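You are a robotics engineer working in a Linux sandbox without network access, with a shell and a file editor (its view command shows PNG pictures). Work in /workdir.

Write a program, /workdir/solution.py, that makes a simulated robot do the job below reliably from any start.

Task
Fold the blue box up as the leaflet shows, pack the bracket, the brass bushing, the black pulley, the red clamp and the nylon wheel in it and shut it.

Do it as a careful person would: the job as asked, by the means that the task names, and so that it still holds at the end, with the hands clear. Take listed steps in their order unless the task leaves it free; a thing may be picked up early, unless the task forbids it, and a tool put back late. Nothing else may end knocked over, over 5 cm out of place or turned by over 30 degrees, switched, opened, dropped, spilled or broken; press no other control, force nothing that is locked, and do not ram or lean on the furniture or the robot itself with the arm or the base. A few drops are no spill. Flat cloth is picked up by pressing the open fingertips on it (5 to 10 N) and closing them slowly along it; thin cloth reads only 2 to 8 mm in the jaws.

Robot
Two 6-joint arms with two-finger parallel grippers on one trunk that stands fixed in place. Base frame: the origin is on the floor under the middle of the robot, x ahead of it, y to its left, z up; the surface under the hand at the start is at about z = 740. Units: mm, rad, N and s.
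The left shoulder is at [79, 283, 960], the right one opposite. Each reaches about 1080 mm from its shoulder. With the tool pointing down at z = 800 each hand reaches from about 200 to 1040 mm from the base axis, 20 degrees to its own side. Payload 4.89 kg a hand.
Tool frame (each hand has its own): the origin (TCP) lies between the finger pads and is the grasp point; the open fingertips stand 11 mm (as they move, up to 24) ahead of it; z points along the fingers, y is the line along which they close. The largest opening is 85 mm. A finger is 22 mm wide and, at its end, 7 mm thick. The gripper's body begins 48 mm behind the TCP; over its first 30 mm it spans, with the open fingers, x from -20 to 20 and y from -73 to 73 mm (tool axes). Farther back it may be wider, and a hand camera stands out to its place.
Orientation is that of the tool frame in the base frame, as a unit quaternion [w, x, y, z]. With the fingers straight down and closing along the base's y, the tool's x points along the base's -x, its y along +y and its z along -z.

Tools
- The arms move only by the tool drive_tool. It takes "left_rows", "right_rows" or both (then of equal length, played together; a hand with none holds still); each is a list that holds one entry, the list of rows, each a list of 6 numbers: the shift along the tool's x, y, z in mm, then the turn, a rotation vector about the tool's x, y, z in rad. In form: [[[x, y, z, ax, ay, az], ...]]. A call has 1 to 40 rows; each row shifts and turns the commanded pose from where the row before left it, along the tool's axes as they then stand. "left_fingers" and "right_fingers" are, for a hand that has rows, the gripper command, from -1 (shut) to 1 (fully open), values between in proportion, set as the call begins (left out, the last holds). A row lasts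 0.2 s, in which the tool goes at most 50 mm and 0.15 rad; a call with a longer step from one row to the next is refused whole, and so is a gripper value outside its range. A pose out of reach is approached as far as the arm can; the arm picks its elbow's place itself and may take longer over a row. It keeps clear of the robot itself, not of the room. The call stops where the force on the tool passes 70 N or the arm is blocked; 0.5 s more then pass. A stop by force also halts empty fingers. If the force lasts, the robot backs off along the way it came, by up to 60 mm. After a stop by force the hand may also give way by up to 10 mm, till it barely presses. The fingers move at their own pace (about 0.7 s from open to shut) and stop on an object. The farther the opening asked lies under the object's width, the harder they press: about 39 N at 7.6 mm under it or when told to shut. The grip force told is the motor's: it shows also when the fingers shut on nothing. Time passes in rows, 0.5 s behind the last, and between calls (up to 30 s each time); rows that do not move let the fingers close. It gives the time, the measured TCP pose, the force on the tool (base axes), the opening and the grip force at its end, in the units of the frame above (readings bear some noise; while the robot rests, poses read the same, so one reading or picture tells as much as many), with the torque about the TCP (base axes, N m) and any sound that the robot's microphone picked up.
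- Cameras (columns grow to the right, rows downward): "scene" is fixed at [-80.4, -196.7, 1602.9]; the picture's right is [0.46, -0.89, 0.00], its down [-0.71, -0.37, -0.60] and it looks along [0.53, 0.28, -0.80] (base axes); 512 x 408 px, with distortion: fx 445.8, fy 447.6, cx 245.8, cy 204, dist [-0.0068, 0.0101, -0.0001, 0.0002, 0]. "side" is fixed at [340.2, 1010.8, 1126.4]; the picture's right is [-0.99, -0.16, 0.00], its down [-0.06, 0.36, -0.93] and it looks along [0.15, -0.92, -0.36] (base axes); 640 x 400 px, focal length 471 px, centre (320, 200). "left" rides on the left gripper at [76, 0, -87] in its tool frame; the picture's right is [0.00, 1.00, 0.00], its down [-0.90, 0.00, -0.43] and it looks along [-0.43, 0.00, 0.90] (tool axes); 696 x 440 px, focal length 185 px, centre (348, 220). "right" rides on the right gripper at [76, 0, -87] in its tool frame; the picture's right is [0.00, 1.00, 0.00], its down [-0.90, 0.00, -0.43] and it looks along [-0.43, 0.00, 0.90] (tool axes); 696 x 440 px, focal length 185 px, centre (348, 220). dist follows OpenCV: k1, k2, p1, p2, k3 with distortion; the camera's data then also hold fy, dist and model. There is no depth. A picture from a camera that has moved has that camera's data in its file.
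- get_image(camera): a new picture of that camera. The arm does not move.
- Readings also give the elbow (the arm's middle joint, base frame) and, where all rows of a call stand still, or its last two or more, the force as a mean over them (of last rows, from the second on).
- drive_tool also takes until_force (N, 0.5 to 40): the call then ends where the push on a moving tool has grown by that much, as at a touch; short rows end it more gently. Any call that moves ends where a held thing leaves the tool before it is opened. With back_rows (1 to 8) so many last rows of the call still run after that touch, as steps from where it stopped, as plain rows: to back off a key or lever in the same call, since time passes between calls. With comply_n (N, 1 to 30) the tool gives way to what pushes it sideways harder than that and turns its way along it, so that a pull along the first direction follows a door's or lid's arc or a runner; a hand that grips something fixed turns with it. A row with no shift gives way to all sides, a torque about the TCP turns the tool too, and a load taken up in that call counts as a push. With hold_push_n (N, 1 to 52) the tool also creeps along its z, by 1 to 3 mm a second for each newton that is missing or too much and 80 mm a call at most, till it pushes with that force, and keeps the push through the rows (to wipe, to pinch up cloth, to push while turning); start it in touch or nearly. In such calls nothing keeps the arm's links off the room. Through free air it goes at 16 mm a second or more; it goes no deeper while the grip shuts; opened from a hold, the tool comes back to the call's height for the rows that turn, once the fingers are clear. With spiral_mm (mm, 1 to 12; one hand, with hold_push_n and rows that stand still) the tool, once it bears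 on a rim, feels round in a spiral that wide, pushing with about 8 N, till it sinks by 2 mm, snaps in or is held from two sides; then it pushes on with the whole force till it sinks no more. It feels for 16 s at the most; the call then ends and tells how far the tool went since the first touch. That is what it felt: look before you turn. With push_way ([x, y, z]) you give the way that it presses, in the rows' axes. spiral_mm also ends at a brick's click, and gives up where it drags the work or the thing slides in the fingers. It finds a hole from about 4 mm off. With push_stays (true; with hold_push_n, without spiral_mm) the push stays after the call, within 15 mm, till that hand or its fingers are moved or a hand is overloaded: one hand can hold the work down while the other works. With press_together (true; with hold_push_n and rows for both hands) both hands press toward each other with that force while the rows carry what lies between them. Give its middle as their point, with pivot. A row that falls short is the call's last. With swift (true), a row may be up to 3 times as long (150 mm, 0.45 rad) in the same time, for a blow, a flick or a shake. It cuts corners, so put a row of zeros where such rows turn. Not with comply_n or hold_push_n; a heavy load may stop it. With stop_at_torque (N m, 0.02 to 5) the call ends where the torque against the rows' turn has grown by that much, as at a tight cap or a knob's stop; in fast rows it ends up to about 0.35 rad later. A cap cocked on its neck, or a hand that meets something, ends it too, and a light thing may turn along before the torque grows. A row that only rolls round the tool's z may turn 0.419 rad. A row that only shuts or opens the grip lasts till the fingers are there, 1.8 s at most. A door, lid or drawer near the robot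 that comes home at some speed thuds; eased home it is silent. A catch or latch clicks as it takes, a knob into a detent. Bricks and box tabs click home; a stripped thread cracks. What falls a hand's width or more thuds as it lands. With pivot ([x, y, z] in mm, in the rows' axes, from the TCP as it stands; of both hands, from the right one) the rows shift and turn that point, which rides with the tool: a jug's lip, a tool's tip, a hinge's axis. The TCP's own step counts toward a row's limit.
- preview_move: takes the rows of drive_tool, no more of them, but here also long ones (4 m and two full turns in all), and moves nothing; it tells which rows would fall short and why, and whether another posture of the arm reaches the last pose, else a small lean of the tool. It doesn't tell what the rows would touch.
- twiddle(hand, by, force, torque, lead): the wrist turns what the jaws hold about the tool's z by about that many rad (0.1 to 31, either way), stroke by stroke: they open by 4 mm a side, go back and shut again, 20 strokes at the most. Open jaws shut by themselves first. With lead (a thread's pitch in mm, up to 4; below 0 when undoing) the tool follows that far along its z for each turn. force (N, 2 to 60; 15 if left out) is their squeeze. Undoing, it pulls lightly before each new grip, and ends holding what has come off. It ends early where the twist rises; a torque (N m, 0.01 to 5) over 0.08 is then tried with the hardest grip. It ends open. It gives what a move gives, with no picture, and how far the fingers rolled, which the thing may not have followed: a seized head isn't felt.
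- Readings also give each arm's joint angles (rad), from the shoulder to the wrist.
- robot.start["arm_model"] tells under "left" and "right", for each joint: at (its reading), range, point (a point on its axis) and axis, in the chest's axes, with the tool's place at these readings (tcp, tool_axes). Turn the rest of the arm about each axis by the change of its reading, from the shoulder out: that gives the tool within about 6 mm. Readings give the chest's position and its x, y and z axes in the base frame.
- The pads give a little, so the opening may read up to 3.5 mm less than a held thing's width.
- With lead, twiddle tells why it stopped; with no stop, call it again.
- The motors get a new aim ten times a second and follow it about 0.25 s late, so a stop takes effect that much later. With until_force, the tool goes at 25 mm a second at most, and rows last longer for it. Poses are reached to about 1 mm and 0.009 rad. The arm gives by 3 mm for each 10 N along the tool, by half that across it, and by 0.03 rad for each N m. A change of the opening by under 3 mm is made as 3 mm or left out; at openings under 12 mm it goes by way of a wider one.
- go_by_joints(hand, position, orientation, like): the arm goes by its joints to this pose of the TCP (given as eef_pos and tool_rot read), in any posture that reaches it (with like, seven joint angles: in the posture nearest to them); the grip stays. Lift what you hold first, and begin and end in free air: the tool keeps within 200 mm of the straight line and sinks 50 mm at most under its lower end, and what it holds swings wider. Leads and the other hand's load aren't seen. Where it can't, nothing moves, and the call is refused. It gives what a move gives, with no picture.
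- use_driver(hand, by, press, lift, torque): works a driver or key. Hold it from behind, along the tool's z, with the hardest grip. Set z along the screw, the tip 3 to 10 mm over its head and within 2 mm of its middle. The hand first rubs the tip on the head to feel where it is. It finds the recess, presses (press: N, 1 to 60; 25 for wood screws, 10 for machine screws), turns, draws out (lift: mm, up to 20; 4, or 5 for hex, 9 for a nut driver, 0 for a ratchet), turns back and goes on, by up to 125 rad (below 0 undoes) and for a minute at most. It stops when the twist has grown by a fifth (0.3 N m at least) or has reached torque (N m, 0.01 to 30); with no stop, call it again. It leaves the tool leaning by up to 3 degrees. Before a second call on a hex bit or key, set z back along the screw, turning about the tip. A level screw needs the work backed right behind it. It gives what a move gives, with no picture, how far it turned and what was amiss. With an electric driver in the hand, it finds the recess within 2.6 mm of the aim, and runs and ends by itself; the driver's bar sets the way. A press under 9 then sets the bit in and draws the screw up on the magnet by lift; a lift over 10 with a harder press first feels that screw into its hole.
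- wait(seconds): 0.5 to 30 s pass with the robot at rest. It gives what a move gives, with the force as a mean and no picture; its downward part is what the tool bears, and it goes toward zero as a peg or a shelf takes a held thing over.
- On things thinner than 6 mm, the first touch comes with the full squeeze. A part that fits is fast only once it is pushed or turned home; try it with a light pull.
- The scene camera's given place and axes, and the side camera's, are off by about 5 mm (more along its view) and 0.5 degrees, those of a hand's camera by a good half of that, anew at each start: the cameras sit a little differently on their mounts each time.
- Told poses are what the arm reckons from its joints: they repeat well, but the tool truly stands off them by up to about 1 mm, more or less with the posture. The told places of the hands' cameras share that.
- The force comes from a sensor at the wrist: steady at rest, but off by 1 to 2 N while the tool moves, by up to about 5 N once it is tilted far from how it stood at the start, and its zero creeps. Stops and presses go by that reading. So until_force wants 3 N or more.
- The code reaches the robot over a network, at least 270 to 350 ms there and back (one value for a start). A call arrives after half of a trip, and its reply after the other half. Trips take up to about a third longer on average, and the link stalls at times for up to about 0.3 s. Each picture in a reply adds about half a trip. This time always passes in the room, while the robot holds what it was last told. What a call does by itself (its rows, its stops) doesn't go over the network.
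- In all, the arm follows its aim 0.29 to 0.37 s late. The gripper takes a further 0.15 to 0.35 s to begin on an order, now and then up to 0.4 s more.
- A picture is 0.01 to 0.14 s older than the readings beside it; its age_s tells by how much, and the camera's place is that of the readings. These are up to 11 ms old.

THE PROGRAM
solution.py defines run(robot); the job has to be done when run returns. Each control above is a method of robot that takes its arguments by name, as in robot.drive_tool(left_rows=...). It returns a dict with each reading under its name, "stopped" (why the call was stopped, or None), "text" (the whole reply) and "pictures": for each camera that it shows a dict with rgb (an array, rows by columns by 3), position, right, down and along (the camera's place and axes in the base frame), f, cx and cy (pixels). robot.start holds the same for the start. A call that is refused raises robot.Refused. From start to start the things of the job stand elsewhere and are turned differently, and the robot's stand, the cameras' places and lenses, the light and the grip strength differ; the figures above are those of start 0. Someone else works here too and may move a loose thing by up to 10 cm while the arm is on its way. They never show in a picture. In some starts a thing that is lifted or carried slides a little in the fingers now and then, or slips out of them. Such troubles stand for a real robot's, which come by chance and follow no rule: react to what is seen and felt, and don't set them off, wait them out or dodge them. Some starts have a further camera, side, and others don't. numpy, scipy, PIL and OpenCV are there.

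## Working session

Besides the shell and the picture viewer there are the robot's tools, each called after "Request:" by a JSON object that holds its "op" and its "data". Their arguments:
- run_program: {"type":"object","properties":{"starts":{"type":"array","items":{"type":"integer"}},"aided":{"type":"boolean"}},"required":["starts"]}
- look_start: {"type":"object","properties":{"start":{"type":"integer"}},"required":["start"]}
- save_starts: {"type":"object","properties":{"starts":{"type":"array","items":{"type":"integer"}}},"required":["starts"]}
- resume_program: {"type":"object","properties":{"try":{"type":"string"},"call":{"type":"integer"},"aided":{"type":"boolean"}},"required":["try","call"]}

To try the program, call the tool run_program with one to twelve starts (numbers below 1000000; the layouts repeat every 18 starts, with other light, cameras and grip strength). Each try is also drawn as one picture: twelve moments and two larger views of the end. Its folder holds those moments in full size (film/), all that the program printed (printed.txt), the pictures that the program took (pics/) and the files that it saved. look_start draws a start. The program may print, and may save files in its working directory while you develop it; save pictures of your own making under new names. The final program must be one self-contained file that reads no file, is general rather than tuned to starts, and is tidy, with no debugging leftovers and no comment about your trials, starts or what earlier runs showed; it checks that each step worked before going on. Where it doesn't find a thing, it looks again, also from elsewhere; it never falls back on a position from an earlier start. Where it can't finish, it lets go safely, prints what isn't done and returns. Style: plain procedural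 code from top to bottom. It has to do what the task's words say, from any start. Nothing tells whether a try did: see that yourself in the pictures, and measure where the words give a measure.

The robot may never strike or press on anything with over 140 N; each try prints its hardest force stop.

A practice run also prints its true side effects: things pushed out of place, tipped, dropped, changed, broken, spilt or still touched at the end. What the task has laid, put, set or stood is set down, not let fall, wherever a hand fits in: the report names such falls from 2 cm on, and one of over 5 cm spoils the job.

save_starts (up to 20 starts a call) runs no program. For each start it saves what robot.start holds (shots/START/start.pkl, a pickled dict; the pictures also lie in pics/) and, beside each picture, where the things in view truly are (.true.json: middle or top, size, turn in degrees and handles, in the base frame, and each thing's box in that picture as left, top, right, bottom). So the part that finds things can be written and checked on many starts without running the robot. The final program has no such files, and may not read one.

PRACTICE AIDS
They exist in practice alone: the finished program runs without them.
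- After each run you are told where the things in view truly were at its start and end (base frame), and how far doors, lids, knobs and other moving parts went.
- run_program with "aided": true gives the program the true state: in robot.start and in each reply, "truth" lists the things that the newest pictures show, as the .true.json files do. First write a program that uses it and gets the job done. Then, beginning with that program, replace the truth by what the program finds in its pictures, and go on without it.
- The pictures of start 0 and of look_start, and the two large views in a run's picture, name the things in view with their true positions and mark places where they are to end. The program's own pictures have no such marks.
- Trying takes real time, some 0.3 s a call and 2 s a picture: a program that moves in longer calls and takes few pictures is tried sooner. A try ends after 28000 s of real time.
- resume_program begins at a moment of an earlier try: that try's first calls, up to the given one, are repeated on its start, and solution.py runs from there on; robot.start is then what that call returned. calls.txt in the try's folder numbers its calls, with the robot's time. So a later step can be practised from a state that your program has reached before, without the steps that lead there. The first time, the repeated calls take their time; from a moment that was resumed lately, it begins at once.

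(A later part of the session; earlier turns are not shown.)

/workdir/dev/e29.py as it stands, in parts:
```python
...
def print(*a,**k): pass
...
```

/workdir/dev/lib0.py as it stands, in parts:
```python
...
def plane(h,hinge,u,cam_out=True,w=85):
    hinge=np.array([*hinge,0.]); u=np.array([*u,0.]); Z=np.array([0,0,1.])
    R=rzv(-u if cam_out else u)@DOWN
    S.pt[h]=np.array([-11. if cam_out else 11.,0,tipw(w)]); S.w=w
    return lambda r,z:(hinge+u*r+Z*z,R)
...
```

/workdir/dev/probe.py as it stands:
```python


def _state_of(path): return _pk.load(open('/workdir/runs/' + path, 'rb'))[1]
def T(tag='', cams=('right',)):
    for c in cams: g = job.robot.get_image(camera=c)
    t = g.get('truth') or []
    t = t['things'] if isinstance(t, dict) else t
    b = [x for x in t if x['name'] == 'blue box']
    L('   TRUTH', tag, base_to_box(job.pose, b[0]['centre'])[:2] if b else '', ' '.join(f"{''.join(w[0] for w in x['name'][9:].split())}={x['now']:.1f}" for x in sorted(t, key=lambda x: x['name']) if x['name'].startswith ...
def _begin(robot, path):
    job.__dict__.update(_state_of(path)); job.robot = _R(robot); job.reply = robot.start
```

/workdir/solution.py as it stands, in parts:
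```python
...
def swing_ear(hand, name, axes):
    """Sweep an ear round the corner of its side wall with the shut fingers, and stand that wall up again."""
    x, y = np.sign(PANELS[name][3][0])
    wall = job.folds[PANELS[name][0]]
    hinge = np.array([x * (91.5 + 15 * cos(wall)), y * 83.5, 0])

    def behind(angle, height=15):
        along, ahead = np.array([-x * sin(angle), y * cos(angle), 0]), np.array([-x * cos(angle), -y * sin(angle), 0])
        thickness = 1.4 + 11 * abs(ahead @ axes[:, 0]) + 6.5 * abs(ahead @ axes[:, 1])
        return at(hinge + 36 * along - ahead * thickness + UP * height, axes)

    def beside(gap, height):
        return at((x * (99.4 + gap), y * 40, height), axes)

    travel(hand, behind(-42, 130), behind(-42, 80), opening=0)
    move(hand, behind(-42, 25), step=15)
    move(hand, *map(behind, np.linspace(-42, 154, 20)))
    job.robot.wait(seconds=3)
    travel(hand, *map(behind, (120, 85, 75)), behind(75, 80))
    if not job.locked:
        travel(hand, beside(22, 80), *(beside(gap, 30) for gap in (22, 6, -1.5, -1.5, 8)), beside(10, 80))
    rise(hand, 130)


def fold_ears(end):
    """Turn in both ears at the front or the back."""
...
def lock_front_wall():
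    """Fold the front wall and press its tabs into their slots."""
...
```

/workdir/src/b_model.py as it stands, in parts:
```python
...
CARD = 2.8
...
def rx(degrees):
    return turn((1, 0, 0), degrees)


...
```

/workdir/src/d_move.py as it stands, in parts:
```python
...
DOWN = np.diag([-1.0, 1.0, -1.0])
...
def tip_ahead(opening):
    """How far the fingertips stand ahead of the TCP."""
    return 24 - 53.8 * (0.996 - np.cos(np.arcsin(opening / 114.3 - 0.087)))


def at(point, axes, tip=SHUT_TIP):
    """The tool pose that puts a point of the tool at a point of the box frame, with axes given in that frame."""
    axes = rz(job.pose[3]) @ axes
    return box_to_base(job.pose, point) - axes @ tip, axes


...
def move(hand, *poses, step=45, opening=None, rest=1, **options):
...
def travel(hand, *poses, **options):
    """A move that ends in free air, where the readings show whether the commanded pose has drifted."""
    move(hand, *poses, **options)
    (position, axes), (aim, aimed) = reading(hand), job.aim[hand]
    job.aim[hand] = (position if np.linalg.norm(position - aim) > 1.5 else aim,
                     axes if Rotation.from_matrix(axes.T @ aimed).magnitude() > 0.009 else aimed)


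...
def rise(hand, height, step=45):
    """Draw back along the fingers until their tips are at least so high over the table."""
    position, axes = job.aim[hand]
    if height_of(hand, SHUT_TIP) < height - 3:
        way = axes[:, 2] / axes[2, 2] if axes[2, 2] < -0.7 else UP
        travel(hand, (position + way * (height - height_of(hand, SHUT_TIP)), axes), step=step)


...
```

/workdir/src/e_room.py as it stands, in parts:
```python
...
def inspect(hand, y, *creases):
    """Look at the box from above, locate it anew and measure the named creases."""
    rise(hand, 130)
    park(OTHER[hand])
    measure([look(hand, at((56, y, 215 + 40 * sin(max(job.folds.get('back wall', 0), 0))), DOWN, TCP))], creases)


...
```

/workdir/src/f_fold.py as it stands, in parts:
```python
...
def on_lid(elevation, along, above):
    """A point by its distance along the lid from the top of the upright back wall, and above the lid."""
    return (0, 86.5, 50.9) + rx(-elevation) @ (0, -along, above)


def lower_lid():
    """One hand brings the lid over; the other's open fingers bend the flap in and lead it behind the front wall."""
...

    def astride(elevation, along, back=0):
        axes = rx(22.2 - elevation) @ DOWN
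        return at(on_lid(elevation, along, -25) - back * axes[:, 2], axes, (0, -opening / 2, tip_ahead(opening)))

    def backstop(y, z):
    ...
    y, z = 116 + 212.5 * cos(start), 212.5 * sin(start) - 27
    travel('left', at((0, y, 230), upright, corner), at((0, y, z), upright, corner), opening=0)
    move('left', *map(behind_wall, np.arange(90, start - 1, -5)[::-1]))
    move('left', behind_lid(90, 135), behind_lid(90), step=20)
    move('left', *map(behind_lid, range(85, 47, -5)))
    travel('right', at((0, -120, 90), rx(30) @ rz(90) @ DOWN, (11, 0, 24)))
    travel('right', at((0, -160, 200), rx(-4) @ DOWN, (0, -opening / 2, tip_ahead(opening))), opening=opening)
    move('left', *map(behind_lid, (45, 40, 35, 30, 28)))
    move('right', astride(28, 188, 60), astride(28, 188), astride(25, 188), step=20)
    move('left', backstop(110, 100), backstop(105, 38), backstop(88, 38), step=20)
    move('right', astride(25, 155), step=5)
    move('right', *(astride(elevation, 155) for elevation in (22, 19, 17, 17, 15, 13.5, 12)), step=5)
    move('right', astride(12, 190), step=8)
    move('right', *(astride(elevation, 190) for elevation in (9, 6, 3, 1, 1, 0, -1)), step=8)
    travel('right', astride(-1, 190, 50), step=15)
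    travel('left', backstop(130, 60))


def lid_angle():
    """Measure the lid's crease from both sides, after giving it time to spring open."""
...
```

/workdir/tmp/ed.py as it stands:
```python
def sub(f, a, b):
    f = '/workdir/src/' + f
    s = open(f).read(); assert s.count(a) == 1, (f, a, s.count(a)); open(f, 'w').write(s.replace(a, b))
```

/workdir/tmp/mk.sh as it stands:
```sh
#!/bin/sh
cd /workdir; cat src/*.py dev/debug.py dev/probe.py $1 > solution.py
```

Request:
{"op": "resume_program", "data": {"try": "056_start138", "call": 342, "aided": true}}

```text
start 138: the program ran to its end; ended at 925 s after 4 calls; force stops 0; side effects: parts box lid is still touched; picture: runs/066_start138/film.png
truly, at the start (base frame, mm): blue box middle [494.0, 215.0, 741.0], turned -32.0 degrees; bracket middle [442.0, -41.0, 749.0], turned -5.0 degrees; blue box inside top [495.0, 216.0, 743.0], turned -32.0 degrees; brass bushing middle [639.0, -48.0, 750.0], turned 17.0 degrees; black pulley middle [518.0, -153.0, 749.0], turned 36.0 degrees; red clamp middle [362.0, -99.0, 749.0], turned -172.0 degrees; nylon wheel middle [643.0, 31.0, 750.0], turned 7.0 degrees; blue box right back ear middle [651.0, 248.0, 741.0], turned to 0.0 degrees (shut 90.0, open 0.0); blue box right lid wing middle [700.0, 347.0, 741.0], turned to 0.0 degrees (shut 90.0, open 0.0); blue box back wall middle [552.0, 309.0, 741.0], turned to -0.0 degrees (shut 90.0, open 0.0); blue box lid middle [608.0, 400.0, 741.0], turned to 0.0 degrees (shut 90.0, open 0.0); box leaflet middle [852.0, 208.0, 873.0], turned -88.0 degrees; blue box right side middle [593.0, 154.0, 741.0], turned to 0.0 degrees (shut 90.0, open 0.0); blue box lid flap middle [661.0, 486.0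, 741.0], turned to 0.0 degrees (shut 90.0, open 0.0); blue box left lid wing middle [519.0, 458.0, 741.0], turned to 0.0 degrees (shut 90.0, open 0.0); blue box left back ear middle [453.0, 370.0, 741.0], turned to 0.0 degrees (shut 90.0, open 0.0)
truly, at the end (base frame, mm): blue box middle [479.0, 149.0, 741.0], turned -16.0 degrees; brass bushing middle [433.0, 199.0, 753.0], turned 20.0 degrees; blue box lid flap middle [459.0, 78.0, 809.0], turned to 88.7 degrees (shut 90.0, open 0.0); blue box wall top middle [456.0, 69.0, 790.0], turned to 95.0 degrees (shut 90.0, open 0.0); blue box back wall middle [503.0, 234.0, 766.0], turned to 86.2 degrees (shut 90.0, open 0.0); blue box inner wall middle [457.0, 72.0, 766.0], turned to 84.2 degrees (shut 90.0, open 0.0); blue box front wall middle [455.0, 65.0, 766.0], turned to 89.4 degrees (shut 90.0, open 0.0); blue box lid middle [482.0, 159.0, 810.0], turned to 80.2 degrees (shut 90.0, open 0.0); blue box left back ear middle [440.0, 247.0, 766.0], turned to 89.3 degrees (shut 90.0, open 0.0); blue box left front ear middle [396.0, 86.0, 766.0], turned to 89.6 degrees (shut 90.0, open 0.0); blue box left lid wing middle [398.0, 175.0, 792.0], turned to 94.3 degrees (shut 90.0, open 0.0); blue box right side middle [567.0, 124.0, 766.0], turned to 89.7 degrees (shut 90.0, open 0.0); blue box left side middle [391.0, 174.0, 766.0], turned to 89.7 degrees (shut 90.0, open 0.0); box leaflet middle [852.0, 208.0, 873.0], turned -88.0 degrees; black thumb nut middle [570.0, 678.0, 754.0], turned -90.0 degrees; bronze half nut middle [618.0, 678.0, 761.0], turned -90.0 degrees
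truly, parts that move: blue box right back ear turns from 90 (shut) to 0 (open) degrees: 0 at the start, 0 to 92.1 on the way, 89.3 at the end; blue box right lid wing turns from 90 (shut) to 0 (open) degrees: 0 at the start, 0 to 95.9 on the way, 95.8 at the end; blue box back wall turns from 90 (shut) to 0 (open) degrees: -0 at the start, -0 to 90.6 on the way, 86.2 at the end; blue box lid turns from 90 (shut) to 0 (open) degrees: 0 at the start, -1.2 to 80.2 on the way, 80.2 at the end; blue box right side turns from 90 (shut) to 0 (open) degrees: 0 at the start, 0 to 89.8 on the way, 89.7 at the end; blue box lid flap turns from 90 (shut) to 0 (open) degrees: 0 at the start, 0 to 106.1 on the way, 88.7 at the end; blue box left lid wing turns from 90 (shut) to 0 (open) degrees: 0 at the start, 0 to 94.3 on the way, 94.3 at the end; blue box left back ear turns from 90 (shut) to 0 (open) degrees: 0 at the start, 0 to 93.2 on the way, 89.3 at the end
```

```bash
cd /workdir; cat runs/066_start138/log.txt | cut -c1-220; ls runs/066_start138/pics; python - <<'EOF'
from PIL import Image
import glob
fs = sorted(glob.glob('/workdir/runs/066_start138/pics/*.png'))
ims = [Image.open(f).convert('RGB') for f in fs][-4:]
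W = Image.new('RGB', (1400, 900))
for k, im in enumerate(ims): W.paste(im, ((k % 2) * 700, (k // 2) * 450))
W.save('/workdir/tmp/v.png')
EOF
```

```text
RF [-6.5  7.8 41.7] Rpos [ -0.9 -72.1  71.9] LF [-0.5  0.8 -0.7]
#1 PIC left T
   TRUTH  [ -0.5 -10.4] bw=86.2 fw=89.4 iw=84.2 lbe=89.4 lfe=89.6 l=80.2 lf=88.7 rbe=89.3 wt=95.0
#2 PIC right T
   TRUTH  [ -0.5 -10.4] bw=86.2 fw=89.4 iw=84.2 lbe=89.4 lfe=89.6 l=80.2 lf=88.7 rbe=89.3 wt=95.0
#3 PIC scene T
   TRUTH  [ -0.5 -10.4] bw=86.2 fw=89.4 iw=84.2 lbe=89.3 lfe=89.6 l=80.2 lf=88.7 rbe=89.3 rlw=95.8 wt=95.0
#4 PIC side T
   TRUTH  [ -0.5 -10.4] bw=86.2 fw=89.4 iw=84.2 lfe=89.6 llw=94.3 ls=89.7 l=80.2 lf=88.7 rs=89.7 wt=95.0
396_left.json
396_left.png
397_right.json
397_right.png
398_scene.json
398_scene.png
399_side.json
399_side.png
```

View /workdir/tmp/v.png

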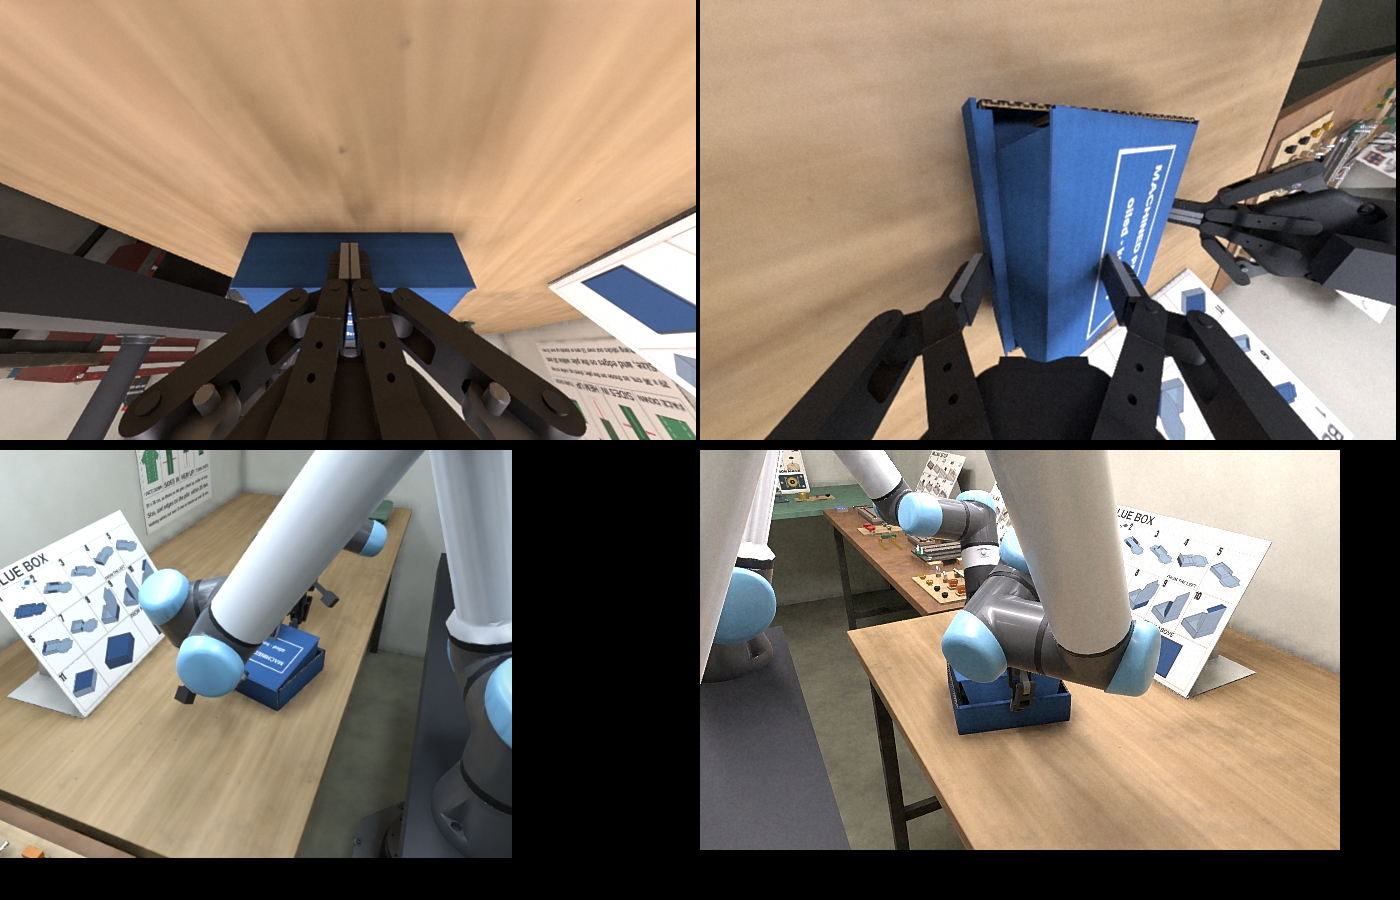

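```bash
cd /workdir; python - <<'EOF'
import sys; sys.path.insert(0, 'tmp')
from ed import sub
sub('f_fold.py', '''    def astride(elevation, along, back=0):
        axes = rx(22.2 - elevation) @ DOWN
        return at(on_lid(elevation, along, -25) - back * axes[:, 2], axes, (0, -opening / 2, tip_ahead(opening)))
''', '''    def astride(elevation, along, depth=25, back=0):
        # One fingertip lies on the lid, the other in front of the flap, so deep under the lid's plane.
        axes = rx(np.degrees(np.arcsin((depth + CARD / 2) / opening)) - elevation) @ DOWN
        return at(on_lid(elevation, along, -depth) - back * axes[:, 2], axes, (0, -opening / 2, tip_ahead(opening)))
''')
sub('f_fold.py', "astride(28, 188, 60), astride(28, 188)", "astride(28, 188, back=60), astride(28, 188)")
sub('f_fold.py', '''    move('right', *(astride(elevation, 155) for elevation in (22, 19, 17, 17, 15, 13.5, 12)), step=5)
    move('right', astride(12, 190), step=8)
    move('right', *(astride(elevation, 190) for elevation in (9, 6, 3, 1, 1, 0, -1)), step=8)
    travel('right', astride(-1, 190, 50), step=15)
''', '''    move('right', *(astride(elevation, 155) for elevation in (22, 19, 17, 17, 15, 13.5, 12)), step=5)
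    move('right', astride(9.5, 160, 18), astride(7, 168, 12), astride(4, 174, 4), astride(1, 176, -4),
         astride(-1, 176, -8), step=3, rest=2, until_force=20)
    rise('right', 110, step=15)
''')
EOF
cat > tmp/x1.py <<'EOF'
import os
def run(robot):
    _begin(robot, '056_start138/snap_323.pkl')
    inspect('right', 0)
    T('before')
    lower_lid()
    T('after')
    lid_angle()
EOF
tmp/mk.sh tmp/x1.py; ls runs/063_*/snap_3[3-9]*
```

```text
runs/063_start107/snap_332.pkl
runs/063_start107/snap_346.pkl
runs/063_start107/snap_360.pkl
runs/063_start107/snap_374.pkl
runs/063_start122/snap_337.pkl
runs/063_start122/snap_351.pkl
runs/063_start122/snap_368.pkl
runs/063_start123/snap_337.pkl
runs/063_start124/snap_332.pkl
runs/063_start124/snap_346.pkl
runs/063_start124/snap_360.pkl
runs/063_start127/snap_339.pkl
runs/063_start127/snap_353.pkl
runs/063_start127/snap_367.pkl
runs/063_start7/snap_338.pkl
```

Request:
{"op": "resume_program", "data": {"try": "056_start138", "call": 323, "aided": true}}

```text
start 138: the program ran to its end; ended at 945 s after 30 calls; force stops 0; side effects: none; picture: runs/067_start138/film.png
truly, at the start (base frame, mm): blue box middle [494.0, 215.0, 741.0], turned -32.0 degrees; bracket middle [442.0, -41.0, 749.0], turned -5.0 degrees; blue box inside top [495.0, 216.0, 743.0], turned -32.0 degrees; brass bushing middle [639.0, -48.0, 750.0], turned 17.0 degrees; black pulley middle [518.0, -153.0, 749.0], turned 36.0 degrees; red clamp middle [362.0, -99.0, 749.0], turned -172.0 degrees; nylon wheel middle [643.0, 31.0, 750.0], turned 7.0 degrees; blue box right back ear middle [651.0, 248.0, 741.0], turned to 0.0 degrees (shut 90.0, open 0.0); blue box right lid wing middle [700.0, 347.0, 741.0], turned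 to 0.0 degrees (shut 90.0, open 0.0); blue box back wall middle [552.0, 309.0, 741.0], turned to -0.0 degrees (shut 90.0, open 0.0); blue box lid middle [608.0, 400.0, 741.0], turned to 0.0 degrees (shut 90.0, open 0.0); box leaflet middle [852.0, 208.0, 873.0], turned -88.0 degrees; blue box right side middle [593.0, 154.0, 741.0], turned to 0.0 degrees (shut 90.0, open 0.0); blue box lid flap middle [661.0, 486.0, 741.0], turned to 0.0 degrees (shut 90.0, open 0.0); blue box left lid wing middle [519.0, 458.0, 741.0], turned to 0.0 degrees (shut 90.0, open 0.0); blue box left back ear middle [453.0, 370.0, 741.0], turned to 0.0 degrees (shut 90.0, open 0.0)
truly, at the end (base frame, mm): blue box middle [482.0, 159.0, 741.0], turned -15.0 degrees; bracket middle [491.0, 193.0, 752.0], turned -15.0 degrees; blue box inside top [483.0, 161.0, 743.0], turned -15.0 degrees; brass bushing middle [435.0, 207.0, 753.0], turned 21.0 degrees; black pulley middle [440.0, 143.0, 752.0], turned 40.0 degrees; red clamp middle [544.0, 178.0, 752.0], turned 165.0 degrees; nylon wheel middle [510.0, 125.0, 753.0], turned 12.0 degrees; blue box right lid wing middle [565.0, 140.0, 773.0], turned to 95.8 degrees (shut 90.0, open 0.0); blue box lid middle [484.0, 166.0, 792.0], turned to 91.5 degrees (shut 90.0, open 0.0); blue box wall top middle [460.0, 78.0, 791.0], turned to 89.2 degrees (shut 90.0, open 0.0); blue box right side middle [570.0, 135.0, 766.0], turned to 89.7 degrees (shut 90.0, open 0.0); blue box lid flap middle [462.0, 86.0, 773.0], turned to 88.1 degrees (shut 90.0, open 0.0); blue box inner wall middle [461.0, 82.0, 766.0], turned to 90.0 degrees (shut 90.0, open 0.0); blue box front wall middle [459.0, 75.0, 766.0], turned to 89.4 degrees (shut 90.0, open 0.0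); blue box right back ear middle [566.0, 221.0, 766.0], turned to 92.1 degrees (shut 90.0, open 0.0); blue box back wall middle [505.0, 243.0, 766.0], turned to 87.7 degrees (shut 90.0, open 0.0)
truly, parts that move: blue box right back ear turns from 90 (shut) to 0 (open) degrees: 0 at the start, 0 to 92.1 on the way, 92.1 at the end; blue box right lid wing turns from 90 (shut) to 0 (open) degrees: 0 at the start, 0 to 95.9 on the way, 95.8 at the end; blue box back wall turns from 90 (shut) to 0 (open) degrees: -0 at the start, -0 to 90.6 on the way, 87.7 at the end; blue box lid turns from 90 (shut) to 0 (open) degrees: 0 at the start, -1.2 to 91.5 on the way, 91.5 at the end; blue box right side turns from 90 (shut) to 0 (open) degrees: 0 at the start, 0 to 89.8 on the way, 89.7 at the end; blue box lid flap turns from 90 (shut) to 0 (open) degrees: 0 at the start, 0 to 106.6 on the way, 88.1 at the end; blue box left lid wing turns from 90 (shut) to 0 (open) degrees: 0 at the start, 0 to 94.3 on the way, 94.3 at the end; blue box left back ear turns from 90 (shut) to 0 (open) degrees: 0 at the start, 0 to 93.2 on the way, 92.3 at the end
```

```bash
cd /workdir; grep -v PIC runs/067_start138/log.txt | cut -c1-200 | tail -22; grep -h click runs/063_start122/log.txt | cut -c1-200
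```

```text
#7 885s lower_lid>hold>press R [ -0.1 -72.8  57. ] F [-2.6 -2.1 15.8] w 0.0   
#8 889s lower_lid L [ -0.9 318.7  66.9] F [0.1 0.1 0.7] w 0.0   
#9 893s lower_lid L [ -1.2  99.9 189.1] F [-0.2  0.8  1. ] w 0.0   
#10 896s lower_lid L [ -1.2  97.4 120. ] F [-0.2  1.5 -0.6] w 0.0   
#11 899s lower_lid L [ -0.8  49.1 103.4] F [0.5 2.  0. ] w 0.0   
#12 900s lower_lid R [  -0.7 -110.9   93.9] F [-0.5 -0.7  0.4] w 0.0   
#13 904s lower_lid R [   0.6 -125.2  198.4] F [ 1.  -0.7  0. ] w 70.9   
#14 907s lower_lid L [-0.8 33.1 85.2] F [-1.1  1.4  1.5] w 0.0   
#15 910s lower_lid R [  1.1 -59.7 106.1] F [0.6 0.3 1.1] w 70.9   
#16 913s lower_lid L [-0.6 99.  33.3] F [-1.   1.9 -0.7] w 0.0   
#17 915s lower_lid R [  1.1 -29.9  92.6] F [ 0.2 -3.1  1.2] w 71.3   
#18 918s lower_lid R [  0.6 -35.8  65.6] F [ 0.3 -2.1  0.9] w 70.9   
#19 921s lower_lid R [  0.7 -54.   53.7] F [ 0.8 -0.3  0.8] w 70.9   
#20 924s lower_lid>rise R [  0.9 -49.4 118.2] F [ 0.9 -0.4 -0.5] w 70.9   
#21 925s lower_lid L [ -0.7 140.5  55.5] F [-0.3  0.6 -0.5] w 0.0   
   TRUTH after [-0.7  0.3] bw=87.7 fw=89.4 iw=90.0 lbe=92.3 l=91.5 lf=88.1 rbe=92.1 rlw=95.8 wt=89.2
#23 928s lid_angle>park>rise L [ -1.4 201.6 160.6] F [ 0.1  0.3 -0.4] w 0.0   
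#24 932s lid_angle>park L [-93.3 328.8 315.7] F [ 0.3 -0.1  0.5] w 0.0   
#25 934s lid_angle>rise R [  0.9 -40.6 238. ] F [ 0.7 -0.3 -0.5] w 70.9   
#27 942s lid_angle>look R [-59.1 -39.4 229.2] F [ 1.1 -0.6  0.1] w 85.3   
#29 944s lid_angle>look R [ 91.1 -39.5 229.3] F [ 0.1 -0.2 -0.2] w 85.3   
== lid_angle 92.0 [482.5 154.8 739.9 -15.3] err [ 0.5 -4.2 -0.3] true wt=89 rs=90 rbe=92 iw=90 fw=89 lf=88 rlw=96 bw=88 lbe=92 l=92 llw=94 ls=90
#194 521s lock_front_wall>press R [  0.1 -82.2  52.9] F [-0.9 -0.9  7.5] w 0.0  click, click 
```

View /workdir/runs/067_start138/film.png

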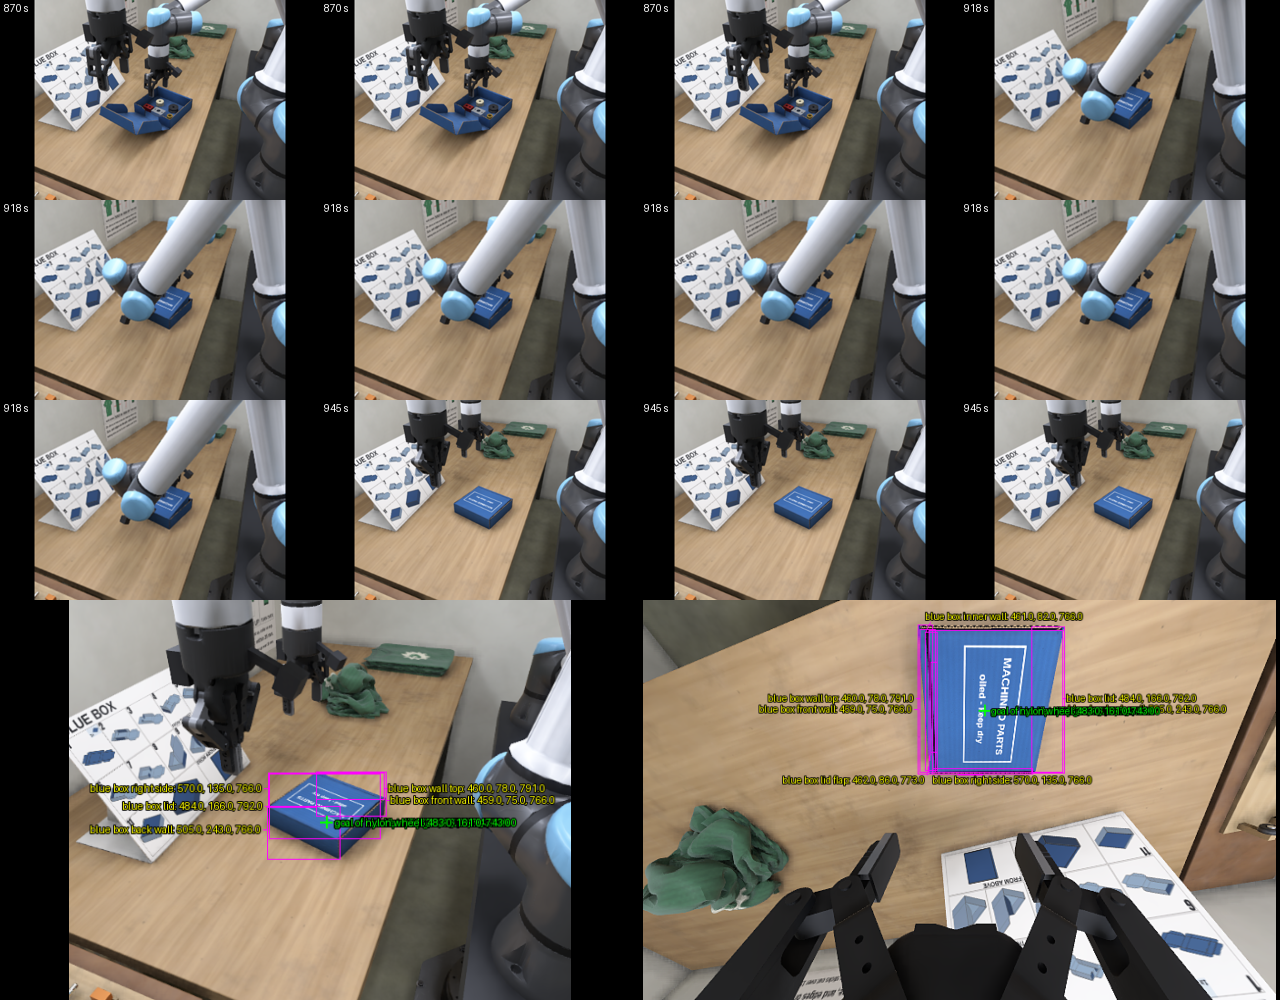

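```bash
cd /workdir; sed -i 's/astride(-1, 176, -8)/astride(-1.5, 176, -8)/' src/f_fold.py; for d in runs/063_*; do echo "--- $d"; grep -E "== inspect right right front ear|== inspect right front wall \[" $d/log.txt | cut -c1-200;  grep -E "roll_front_wall R" $d/log.txt | sed -n 3,6p | cut -c1-130; done; ls runs/063_start7/snap_1*
cat > tmp/x1.py <<'EOF'
def run(robot):
    _begin(robot, '063_start7/snap_116.pkl')
    for c in ('left', 'right', 'scene'):
        T('', (c,))
EOF
tmp/mk.sh tmp/x1.py
```

```text
--- runs/063_start107
== inspect right right front ear left front ear [103.0, 102.0] [523.3 146.3 740.   -1.9] err [ 0.3 -1.7  0.1] true rbe=-21 rs=90 rfe=89 lbe=-15 lfe=87 ls=88
== inspect right front wall [91.0] [525.6 146.8 740.   -1.8] err [ 1.6 -2.2  0.2] true rbe=-21 rs=91 rfe=90 lbe=-15 fw=90 wt=79 iw=100 lfe=90 ls=91
#179 481s lock_front_wall>roll_front_wall R [   0.7 -115.4   96.8] F [ 0.6 -1.9  1.4] w 85.2   
#180 483s lock_front_wall>roll_front_wall R [  1.2 -97.1  71. ] F [ 0.6 -1.8  2.3] w 85.2   
#181 487s lock_front_wall>roll_front_wall R [  1.4 -71.9  53.6] F [ 0.3 -3.5  6.3] w 85.2   
#182 491s lock_front_wall>roll_front_wall R [  1.8 -45.6  23.9] F [0.1 2.5 5.2] w 86.5   
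--- runs/063_start122
== inspect right right front ear left front ear [102.0, 102.0] [520.7 136.6 739.8  -7.7] err [-0.3 -0.4  0.3] true rbe=-25 rs=91 lbe=-20 rfe=89 lfe=88 ls=89
== inspect right front wall [91.0] [523.3 138.1 739.8  -8. ] err [ 0.3 -0.9  0. ] true rbe=-25 rs=91 lbe=-20 rfe=90 fw=90 wt=80 iw=99 lfe=90 ls=91
#177 473s lock_front_wall>roll_front_wall R [   0.1 -115.2   98. ] F [-0.5 -2.7  0.7] w 85.3   
#178 475s lock_front_wall>roll_front_wall R [  0.8 -98.   72.8] F [ 0.4 -1.6  2.1] w 85.3   
#179 479s lock_front_wall>roll_front_wall R [  0.6 -71.6  55.1] F [-0.6 -2.4  6.6] w 85.7   
#180 483s lock_front_wall>roll_front_wall R [  1.1 -45.   25.6] F [-0.2  1.7  6.3] w 85.7   
--- runs/063_start123
== inspect right right front ear left front ear [104.0, 99.0] [469.4  -1.6 739.5   0.1] err [-1.6 -0.6  0.1] true rbe=-26 rs=91 rfe=88 lfe=88 ls=88 lbe=-15
== inspect right front wall [90.0] [471.5  -1.8 739.5  -0.2] err [-0.5  0.2 -0.2] true rbe=-26 rs=91 rfe=90 fw=90 wt=79 iw=100 lfe=90 ls=91 lbe=-15
#149 398s lock_front_wall>roll_front_wall R [  -0.4 -115.8   97.4] F [-0.8 -2.1  1.1] w 85.2   
#150 400s lock_front_wall>roll_front_wall R [ -0.7 -97.8  72.1] F [ 0.8 -1.8  1.9] w 85.2   
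#151 404s lock_front_wall>roll_front_wall R [ -0.4 -72.   54.4] F [-2.6 -3.9  8. ] w 85.6   
#152 408s lock_front_wall>roll_front_wall R [ -0.2 -46.4  24.2] F [0.1 2.1 5.5] w 85.6   
--- runs/063_start124
== inspect right right front ear left front ear [104.0, 105.0] [491.8  71.4 740.   -5.6] err [-0.2  0.4  0.4] true lbe=-17 rbe=-28 ls=89 rs=91 rfe=90 lfe=88
== inspect right front wall [90.0] [494.6  71.5 740.   -5.6] err [-0.4  0.5  0.4] true lbe=-17 rbe=-28 ls=91 rs=91 rfe=90 fw=90 wt=79 iw=100 lfe=90
#163 433s lock_front_wall>roll_front_wall R [  -0.3 -115.4   98.3] F [ 1.6 -2.5  2.7] w 85.2   
#164 435s lock_front_wall>roll_front_wall R [ -0.8 -98.2  72.1] F [ 0.9 -1.9  1.9] w 85.2   
#165 439s lock_front_wall>roll_front_wall R [ -0.2 -72.1  54. ] F [-0.1 -2.7  5.8] w 85.2   
#166 443s lock_front_wall>roll_front_wall R [ -0.6 -45.8  24.4] F [0.1 2.4 5.1] w 86.0   
--- runs/063_start127
== inspect right right front ear left front ear [106.0, 102.0] [485.8  -3.1 739.7  15.8] err [ 0.8 -0.1 -0.2] true rbe=-30 rs=92 rfe=91 lfe=89 ls=90 lbe=-23
== inspect right front wall [90.0] [485.6   0.1 739.7  15.5] err [ 0.6  0.1 -0.5] true rbe=-30 rs=91 rfe=90 fw=90 wt=80 iw=100 lfe=90 ls=91 lbe=-23
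#171 454s lock_front_wall>roll_front_wall R [   0.  -115.5   97.7] F [ 0.6 -1.9  0.7] w 85.1   
#172 456s lock_front_wall>roll_front_wall R [  0.5 -97.9  72. ] F [-0.4 -1.5  2. ] w 85.1   
#173 461s lock_front_wall>roll_front_wall R [  0.9 -72.4  54. ] F [-0.2 -3.   5.6] w 85.1   
#174 464s lock_front_wall>roll_front_wall R [  0.7 -45.8  24.2] F [-0.4  2.   5.2] w 85.8   
--- runs/063_start7
== inspect right right front ear left front ear [94.0, 106.0] [530.6 145.9 740.5   1.4] err [-1.4 -1.1  0.4] true rbe=-18 lbe=-15 rs=89 rfe=89 lfe=93 ls=88
== inspect right front wall [90.0] [533.8 148.1 740.5   0.7] err [-0.2 -0.9 -0.3] true rbe=-18 lbe=-15 rs=90 rfe=90 fw=90 wt=79 iw=100 lfe=90 ls=90
#126 361s lock_front_wall>roll_front_wall R [   0.7 -115.6   98. ] F [ 0.8 -1.6  1.8] w 85.2   
#127 363s lock_front_wall>roll_front_wall R [  0.6 -97.6  72.3] F [ 0.2 -1.7  1.6] w 85.2   
#128 367s lock_front_wall>roll_front_wall R [  1.4 -71.5  54.5] F [-1.5 -2.6  5.4] w 85.5   
#129 370s lock_front_wall>roll_front_wall R [  2.8 -46.9  51.1] F [0.1 0.4 3.3] w 85.5 stopped in row 10 (right hand): the force o
runs/063_start7/snap_116.pkl
runs/063_start7/snap_147.pkl
runs/063_start7/snap_174.pkl
runs/063_start7/snap_193.pkl
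```

Request:
{"op": "resume_program", "data": {"try": "063_start7", "call": 129, "aided": true}}

```text
start 7: the program ran to its end; ended at 372 s after 3 calls; force stops 0; side effects: parts box is still touched; parts box inner is still touched; picture: runs/068_start7/film.png
truly, at the start (base frame, mm): blue box middle [488.0, 173.0, 741.0], turned 0.0 degrees; bracket middle [604.0, -251.0, 749.0], turned -141.0 degrees; blue box inside top [488.0, 175.0, 743.0], turned 0.0 degrees; brass bushing middle [520.0, -115.0, 750.0], turned -24.0 degrees; black pulley middle [683.0, 27.0, 749.0], turned -100.0 degrees; red clamp middle [420.0, -113.0, 749.0], turned -100.0 degrees; nylon wheel middle [623.0, -101.0, 750.0], turned -8.0 degrees; blue box right back ear middle [604.0, 284.0, 741.0], turned to 0.0 degrees (shut 90.0, open 0.0); box leaflet middle [837.0, 302.0, 873.0], turned -86.0 degrees; blue box right side middle [604.0, 173.0, 741.0], turned to 0.0 degrees (shut 90.0, open 0.0); blue box right lid wing middle [594.0, 394.0, 741.0], turned to 0.0 degrees (shut 90.0, open 0.0); blue box back wall middle [488.0, 285.0, 741.0], turned to -0.0 degrees (shut 90.0, open 0.0); blue box lid middle [488.0, 391.0, 741.0], turned to 0.0 degrees (shut 90.0, open 0.0); blue box right front ear middle [603.0, 61.0, 741.0], turned to -0.0 degrees (shut 90.0, open 0.0); blue box left back ear middle [372.0, 284.0, 741.0], turned to 0.0 degrees (shut 90.0, open 0.0); blue box lid flap middle [489.0, 492.0, 741.0], turned to 0.0 degrees (shut 90.0, open 0.0)
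truly, at the end (base frame, mm): blue box middle [533.0, 148.0, 741.0], turned 1.0 degrees; bracket middle [604.0, -251.0, 749.0], turned -141.0 degrees; blue box inside top [533.0, 150.0, 743.0], turned 1.0 degrees; brass bushing middle [520.0, -115.0, 750.0], turned -24.0 degrees; black pulley middle [717.0, -9.0, 749.0], turned -101.0 degrees; red clamp middle [420.0, -113.0, 749.0], turned -100.0 degrees; nylon wheel middle [623.0, -101.0, 750.0], turned -8.0 degrees; blue box inner wall middle [534.0, 93.0, 790.0], turned to 13.3 degrees (shut 90.0, open 0.0); blue box wall top middle [535.0, 66.0, 791.0], turned to 80.7 degrees (shut 90.0, open 0.0); blue box back wall middle [531.0, 260.0, 742.0], turned to 0.5 degrees (shut 90.0, open 0.0); blue box front wall middle [535.0, 62.0, 766.0], turned to 90.6 degrees (shut 90.0, open 0.0); blue box right front ear middle [598.0, 67.0, 767.0], turned to 92.1 degrees (shut 90.0, open 0.0); blue box left front ear middle [472.0, 66.0, 767.0], turned to 94.1 degrees (shut 90.0, open 0.0); blue box left back ear middle [432.0, 256.0, 766.0], turned to -14.9 degrees (shut 90.0, open 0.0); blue box right back ear middle [632.0, 260.0, 766.0], turned to -18.4 degrees (shut 90.0, open 0.0); blue box right side middle [625.0, 150.0, 766.0], turned to 88.9 degrees (shut 90.0, open 0.0)
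truly, parts that move: blue box right back ear turns from 90 (shut) to 0 (open) degrees: 0 at the start, -38.8 to 0.1 on the way, -18.4 at the end; blue box right side turns from 90 (shut) to 0 (open) degrees: 0 at the start, 0 to 149.3 on the way, 88.9 at the end; blue box right lid wing turns from 90 (shut) to 0 (open) degrees: 0 at the start, 0 to 0.2 on the way, 0.1 at the end; blue box back wall turns from 90 (shut) to 0 (open) degrees: -0 at the start, -0.1 to 0.5 on the way, 0.5 at the end; blue box lid turns from 90 (shut) to 0 (open) degrees: 0 at the start, -0.3 to 0.1 on the way, -0.3 at the end; blue box right front ear turns from 90 (shut) to 0 (open) degrees: -0 at the start, -38.9 to 154.1 on the way, 92.1 at the end; blue box left back ear turns from 90 (shut) to 0 (open) degrees: 0 at the start, -31.8 to 0.1 on the way, -14.9 at the end; blue box lid flap turns from 90 (shut) to 0 (open) degrees: 0 at the start, 0 to 0.1 on the way, 0.1 at the end
```

```bash
cd /workdir; ls runs/063_start7/snap_*|tr '\n' ' '; grep "STEP" runs/063_start7/log.txt | head -5
cat > tmp/x1.py <<'EOF'
def run(robot):
    _begin(robot, '063_start7/snap_SNAP.pkl')
    fold_ears('front')
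    try: lock_front_wall()
    except Trouble as t: print(t)
    T('end')
EOF
n=$(grep "STEP 3" runs/063_start7/log.txt | awk '{print $NF}'); echo $n; sed -i "s/SNAP/$n/" tmp/x1.py; tmp/mk.sh tmp/x1.py; sed -i 's/np.linspace(-42, 154, 20)/np.linspace(-42, 145, 20)/' solution.py
```

```text
runs/063_start7/snap_116.pkl runs/063_start7/snap_147.pkl runs/063_start7/snap_174.pkl runs/063_start7/snap_193.pkl runs/063_start7/snap_215.pkl runs/063_start7/snap_233.pkl runs/063_start7/snap_251.pkl runs/063_start7/snap_268.pkl runs/063_start7/snap_282.pkl runs/063_start7/snap_296.pkl runs/063_start7/snap_310.pkl runs/063_start7/snap_324.pkl runs/063_start7/snap_338.pkl runs/063_start7/snap_43.pkl runs/063_start7/snap_61.pkl runs/063_start7/snap_78.pkl runs/063_start7/snap_95.pkl == STEP 0 measuring the cameras after call 43
== STEP 1 folding the left side after call 61
== STEP 2 folding the right side after call 78
== STEP 3 turning in the front ears after call 95
== STEP 4 locking the front wall after call 116
95
```

Request:
{"op": "resume_program", "data": {"try": "063_start7", "call": 95, "aided": true}}

```text
start 7: the program ran to its end; ended at 370 s after 35 calls; force stops 0; side effects: parts box is still touched; parts box inner is still touched; picture: runs/069_start7/film.png
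truly, at the start (base frame, mm): blue box middle [488.0, 173.0, 741.0], turned 0.0 degrees; bracket middle [604.0, -251.0, 749.0], turned -141.0 degrees; blue box inside top [488.0, 175.0, 743.0], turned 0.0 degrees; brass bushing middle [520.0, -115.0, 750.0], turned -24.0 degrees; black pulley middle [683.0, 27.0, 749.0], turned -100.0 degrees; red clamp middle [420.0, -113.0, 749.0], turned -100.0 degrees; nylon wheel middle [623.0, -101.0, 750.0], turned -8.0 degrees; blue box right back ear middle [604.0, 284.0, 741.0], turned to 0.0 degrees (shut 90.0, open 0.0); box leaflet middle [837.0, 302.0, 873.0], turned -86.0 degrees; blue box right side middle [604.0, 173.0, 741.0], turned to 0.0 degrees (shut 90.0, open 0.0); blue box right lid wing middle [594.0, 394.0, 741.0], turned to 0.0 degrees (shut 90.0, open 0.0); blue box back wall middle [488.0, 285.0, 741.0], turned to -0.0 degrees (shut 90.0, open 0.0); blue box lid middle [488.0, 391.0, 741.0], turned to 0.0 degrees (shut 90.0, open 0.0); blue box right front ear middle [603.0, 61.0, 741.0], turned to -0.0 degrees (shut 90.0, open 0.0); blue box left back ear middle [372.0, 284.0, 741.0], turned to 0.0 degrees (shut 90.0, open 0.0); blue box lid flap middle [489.0, 492.0, 741.0], turned to 0.0 degrees (shut 90.0, open 0.0)
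truly, at the end (base frame, mm): blue box middle [532.0, 148.0, 741.0], turned 1.0 degrees; bracket middle [604.0, -251.0, 749.0], turned -141.0 degrees; blue box inside top [532.0, 149.0, 743.0], turned 1.0 degrees; brass bushing middle [520.0, -115.0, 750.0], turned -24.0 degrees; black pulley middle [717.0, -9.0, 749.0], turned -101.0 degrees; red clamp middle [420.0, -113.0, 749.0], turned -100.0 degrees; nylon wheel middle [623.0, -101.0, 750.0], turned -8.0 degrees; blue box inner wall middle [533.0, 92.0, 790.0], turned to 16.6 degrees (shut 90.0, open 0.0); blue box wall top middle [534.0, 65.0, 791.0], turned to 76.6 degrees (shut 90.0, open 0.0); blue box back wall middle [531.0, 259.0, 742.0], turned to 0.4 degrees (shut 90.0, open 0.0); blue box front wall middle [534.0, 61.0, 766.0], turned to 90.6 degrees (shut 90.0, open 0.0); blue box right front ear middle [597.0, 67.0, 767.0], turned to 93.9 degrees (shut 90.0, open 0.0); blue box left front ear middle [470.0, 65.0, 767.0], turned to 92.9 degrees (shut 90.0, open 0.0); blue box left back ear middle [432.0, 256.0, 766.0], turned to -14.9 degrees (shut 90.0, open 0.0); blue box right back ear middle [632.0, 258.0, 765.0], turned to -18.4 degrees (shut 90.0, open 0.0); blue box right side middle [625.0, 149.0, 766.0], turned to 87.9 degrees (shut 90.0, open 0.0)
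truly, parts that move: blue box right back ear turns from 90 (shut) to 0 (open) degrees: 0 at the start, -38.8 to 0.1 on the way, -18.4 at the end; blue box right side turns from 90 (shut) to 0 (open) degrees: 0 at the start, 0 to 149.3 on the way, 87.9 at the end; blue box right lid wing turns from 90 (shut) to 0 (open) degrees: 0 at the start, 0 to 0.2 on the way, 0.1 at the end; blue box back wall turns from 90 (shut) to 0 (open) degrees: -0 at the start, -0.1 to 0.4 on the way, 0.4 at the end; blue box lid turns from 90 (shut) to 0 (open) degrees: 0 at the start, -0.3 to 0.1 on the way, -0.2 at the end; blue box right front ear turns from 90 (shut) to 0 (open) degrees: -0 at the start, -38.9 to 145 on the way, 93.9 at the end; blue box left back ear turns from 90 (shut) to 0 (open) degrees: 0 at the start, -31.8 to 0.1 on the way, -14.9 at the end; blue box lid flap turns from 90 (shut) to 0 (open) degrees: 0 at the start, 0 to 0.1 on the way, 0.1 at the end
the inner wall is caught on an ear
```

```bash
cd /workdir; grep -v PIC runs/069_start7/log.txt | cut -c1-200 | tail -22
```

```text
#13 305s fold_ears>swing_ear R [-60.4 -61.4  15.3] F [ 0.8 -0.4 -0.1] w 0.0   
#15 311s fold_ears>swing_ear R [ -60.6 -105.3   80.6] F [ 0.4  0.1 -0.6] w 0.0   
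#16 314s fold_ears>swing_ear R [-109.7  -39.9   80.8] F [ 0.8 -0.  -0.1] w 0.0   
#17 316s fold_ears>swing_ear>rise R [-109.9  -39.5  129.7] F [ 0.4  0.1 -0.2] w 0.0   
#18 318s fold_ears>inspect>park>rise L [  1.  142.8 150.4] F [-0.6  0.7  0.5] w 0.0   
#19 322s fold_ears>inspect>park L [-43.9 356.6 315.4] F [-0.1 -0.2  0.2] w 0.0   
#20 326s fold_ears>inspect>look R [ 55.4   2.  204.6] F [-0.  -0.2 -0.6] w 85.2   
== inspect right right front ear left front ear [88.0, 101.0] [529.7 145.6 740.5   0.9] err [-1.3 -0.4 -0.1] true rs=89 rfe=83 rbe=-18 lfe=86 ls=88 lbe=-15
#22 331s lock_front_wall>roll_front_wall>hold>park R [ -57.  -645.6  329.7] F [-0.1  0.3 -0.4] w 85.2   
#23 336s lock_front_wall>roll_front_wall>hold L [-0.2 64.3 33.9] F [-1.1  0.4  1.1] w 0.0   
#24 338s lock_front_wall>roll_front_wall>hold>descend L [-0.3 64.4 11.8] F [-0.8  0.7  1.2] w 0.0   
#25 340s lock_front_wall>roll_front_wall>hold>press L [-0.3 64.7  7. ] F [-8.5 -0.9 38.4] w 0.0   
#26 345s lock_front_wall>roll_front_wall>find_table R [   0.7 -209.6   30.6] F [0.6 0.2 0.1] w 85.2   
#27 348s lock_front_wall>roll_front_wall>find_table>descend R [   1.4 -209.1    3.1] F [0.5 0.5 0.3] w 85.2   
#28 350s lock_front_wall>roll_front_wall>find_table>press R [   1.2 -209.     0. ] F [0.2 0.3 4.2] w 85.5   
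#29 354s lock_front_wall>roll_front_wall R [   0.6 -190.7   32.6] F [ -0.7 -11.2   4.1] w 85.2   
#30 355s lock_front_wall>roll_front_wall R [   0.6 -206.1    0.3] F [ 0.4  0.5 -0.2] w 85.2   
#31 360s lock_front_wall>roll_front_wall R [   0.9 -115.6   96.9] F [-0.5 -1.9  0.7] w 85.2   
#32 362s lock_front_wall>roll_front_wall R [  0.8 -97.6  71.3] F [-0.1 -1.4  1.5] w 85.2   
#33 366s lock_front_wall>roll_front_wall R [  1.5 -72.1  54.9] F [-2.4 -4.3  8.2] w 85.5   
#34 369s lock_front_wall>roll_front_wall R [  3.2 -47.1  51.6] F [-0.3 -0.3  4. ] w 85.5 stopped in row 10 (right hand): the force on the tool changed by as much as was asked; the commanded pose now l
   TRUTH end [2.3 2.4] fw=90.6 iw=16.6 lfe=92.9 rfe=93.9 rs=87.9 wt=76.6
```

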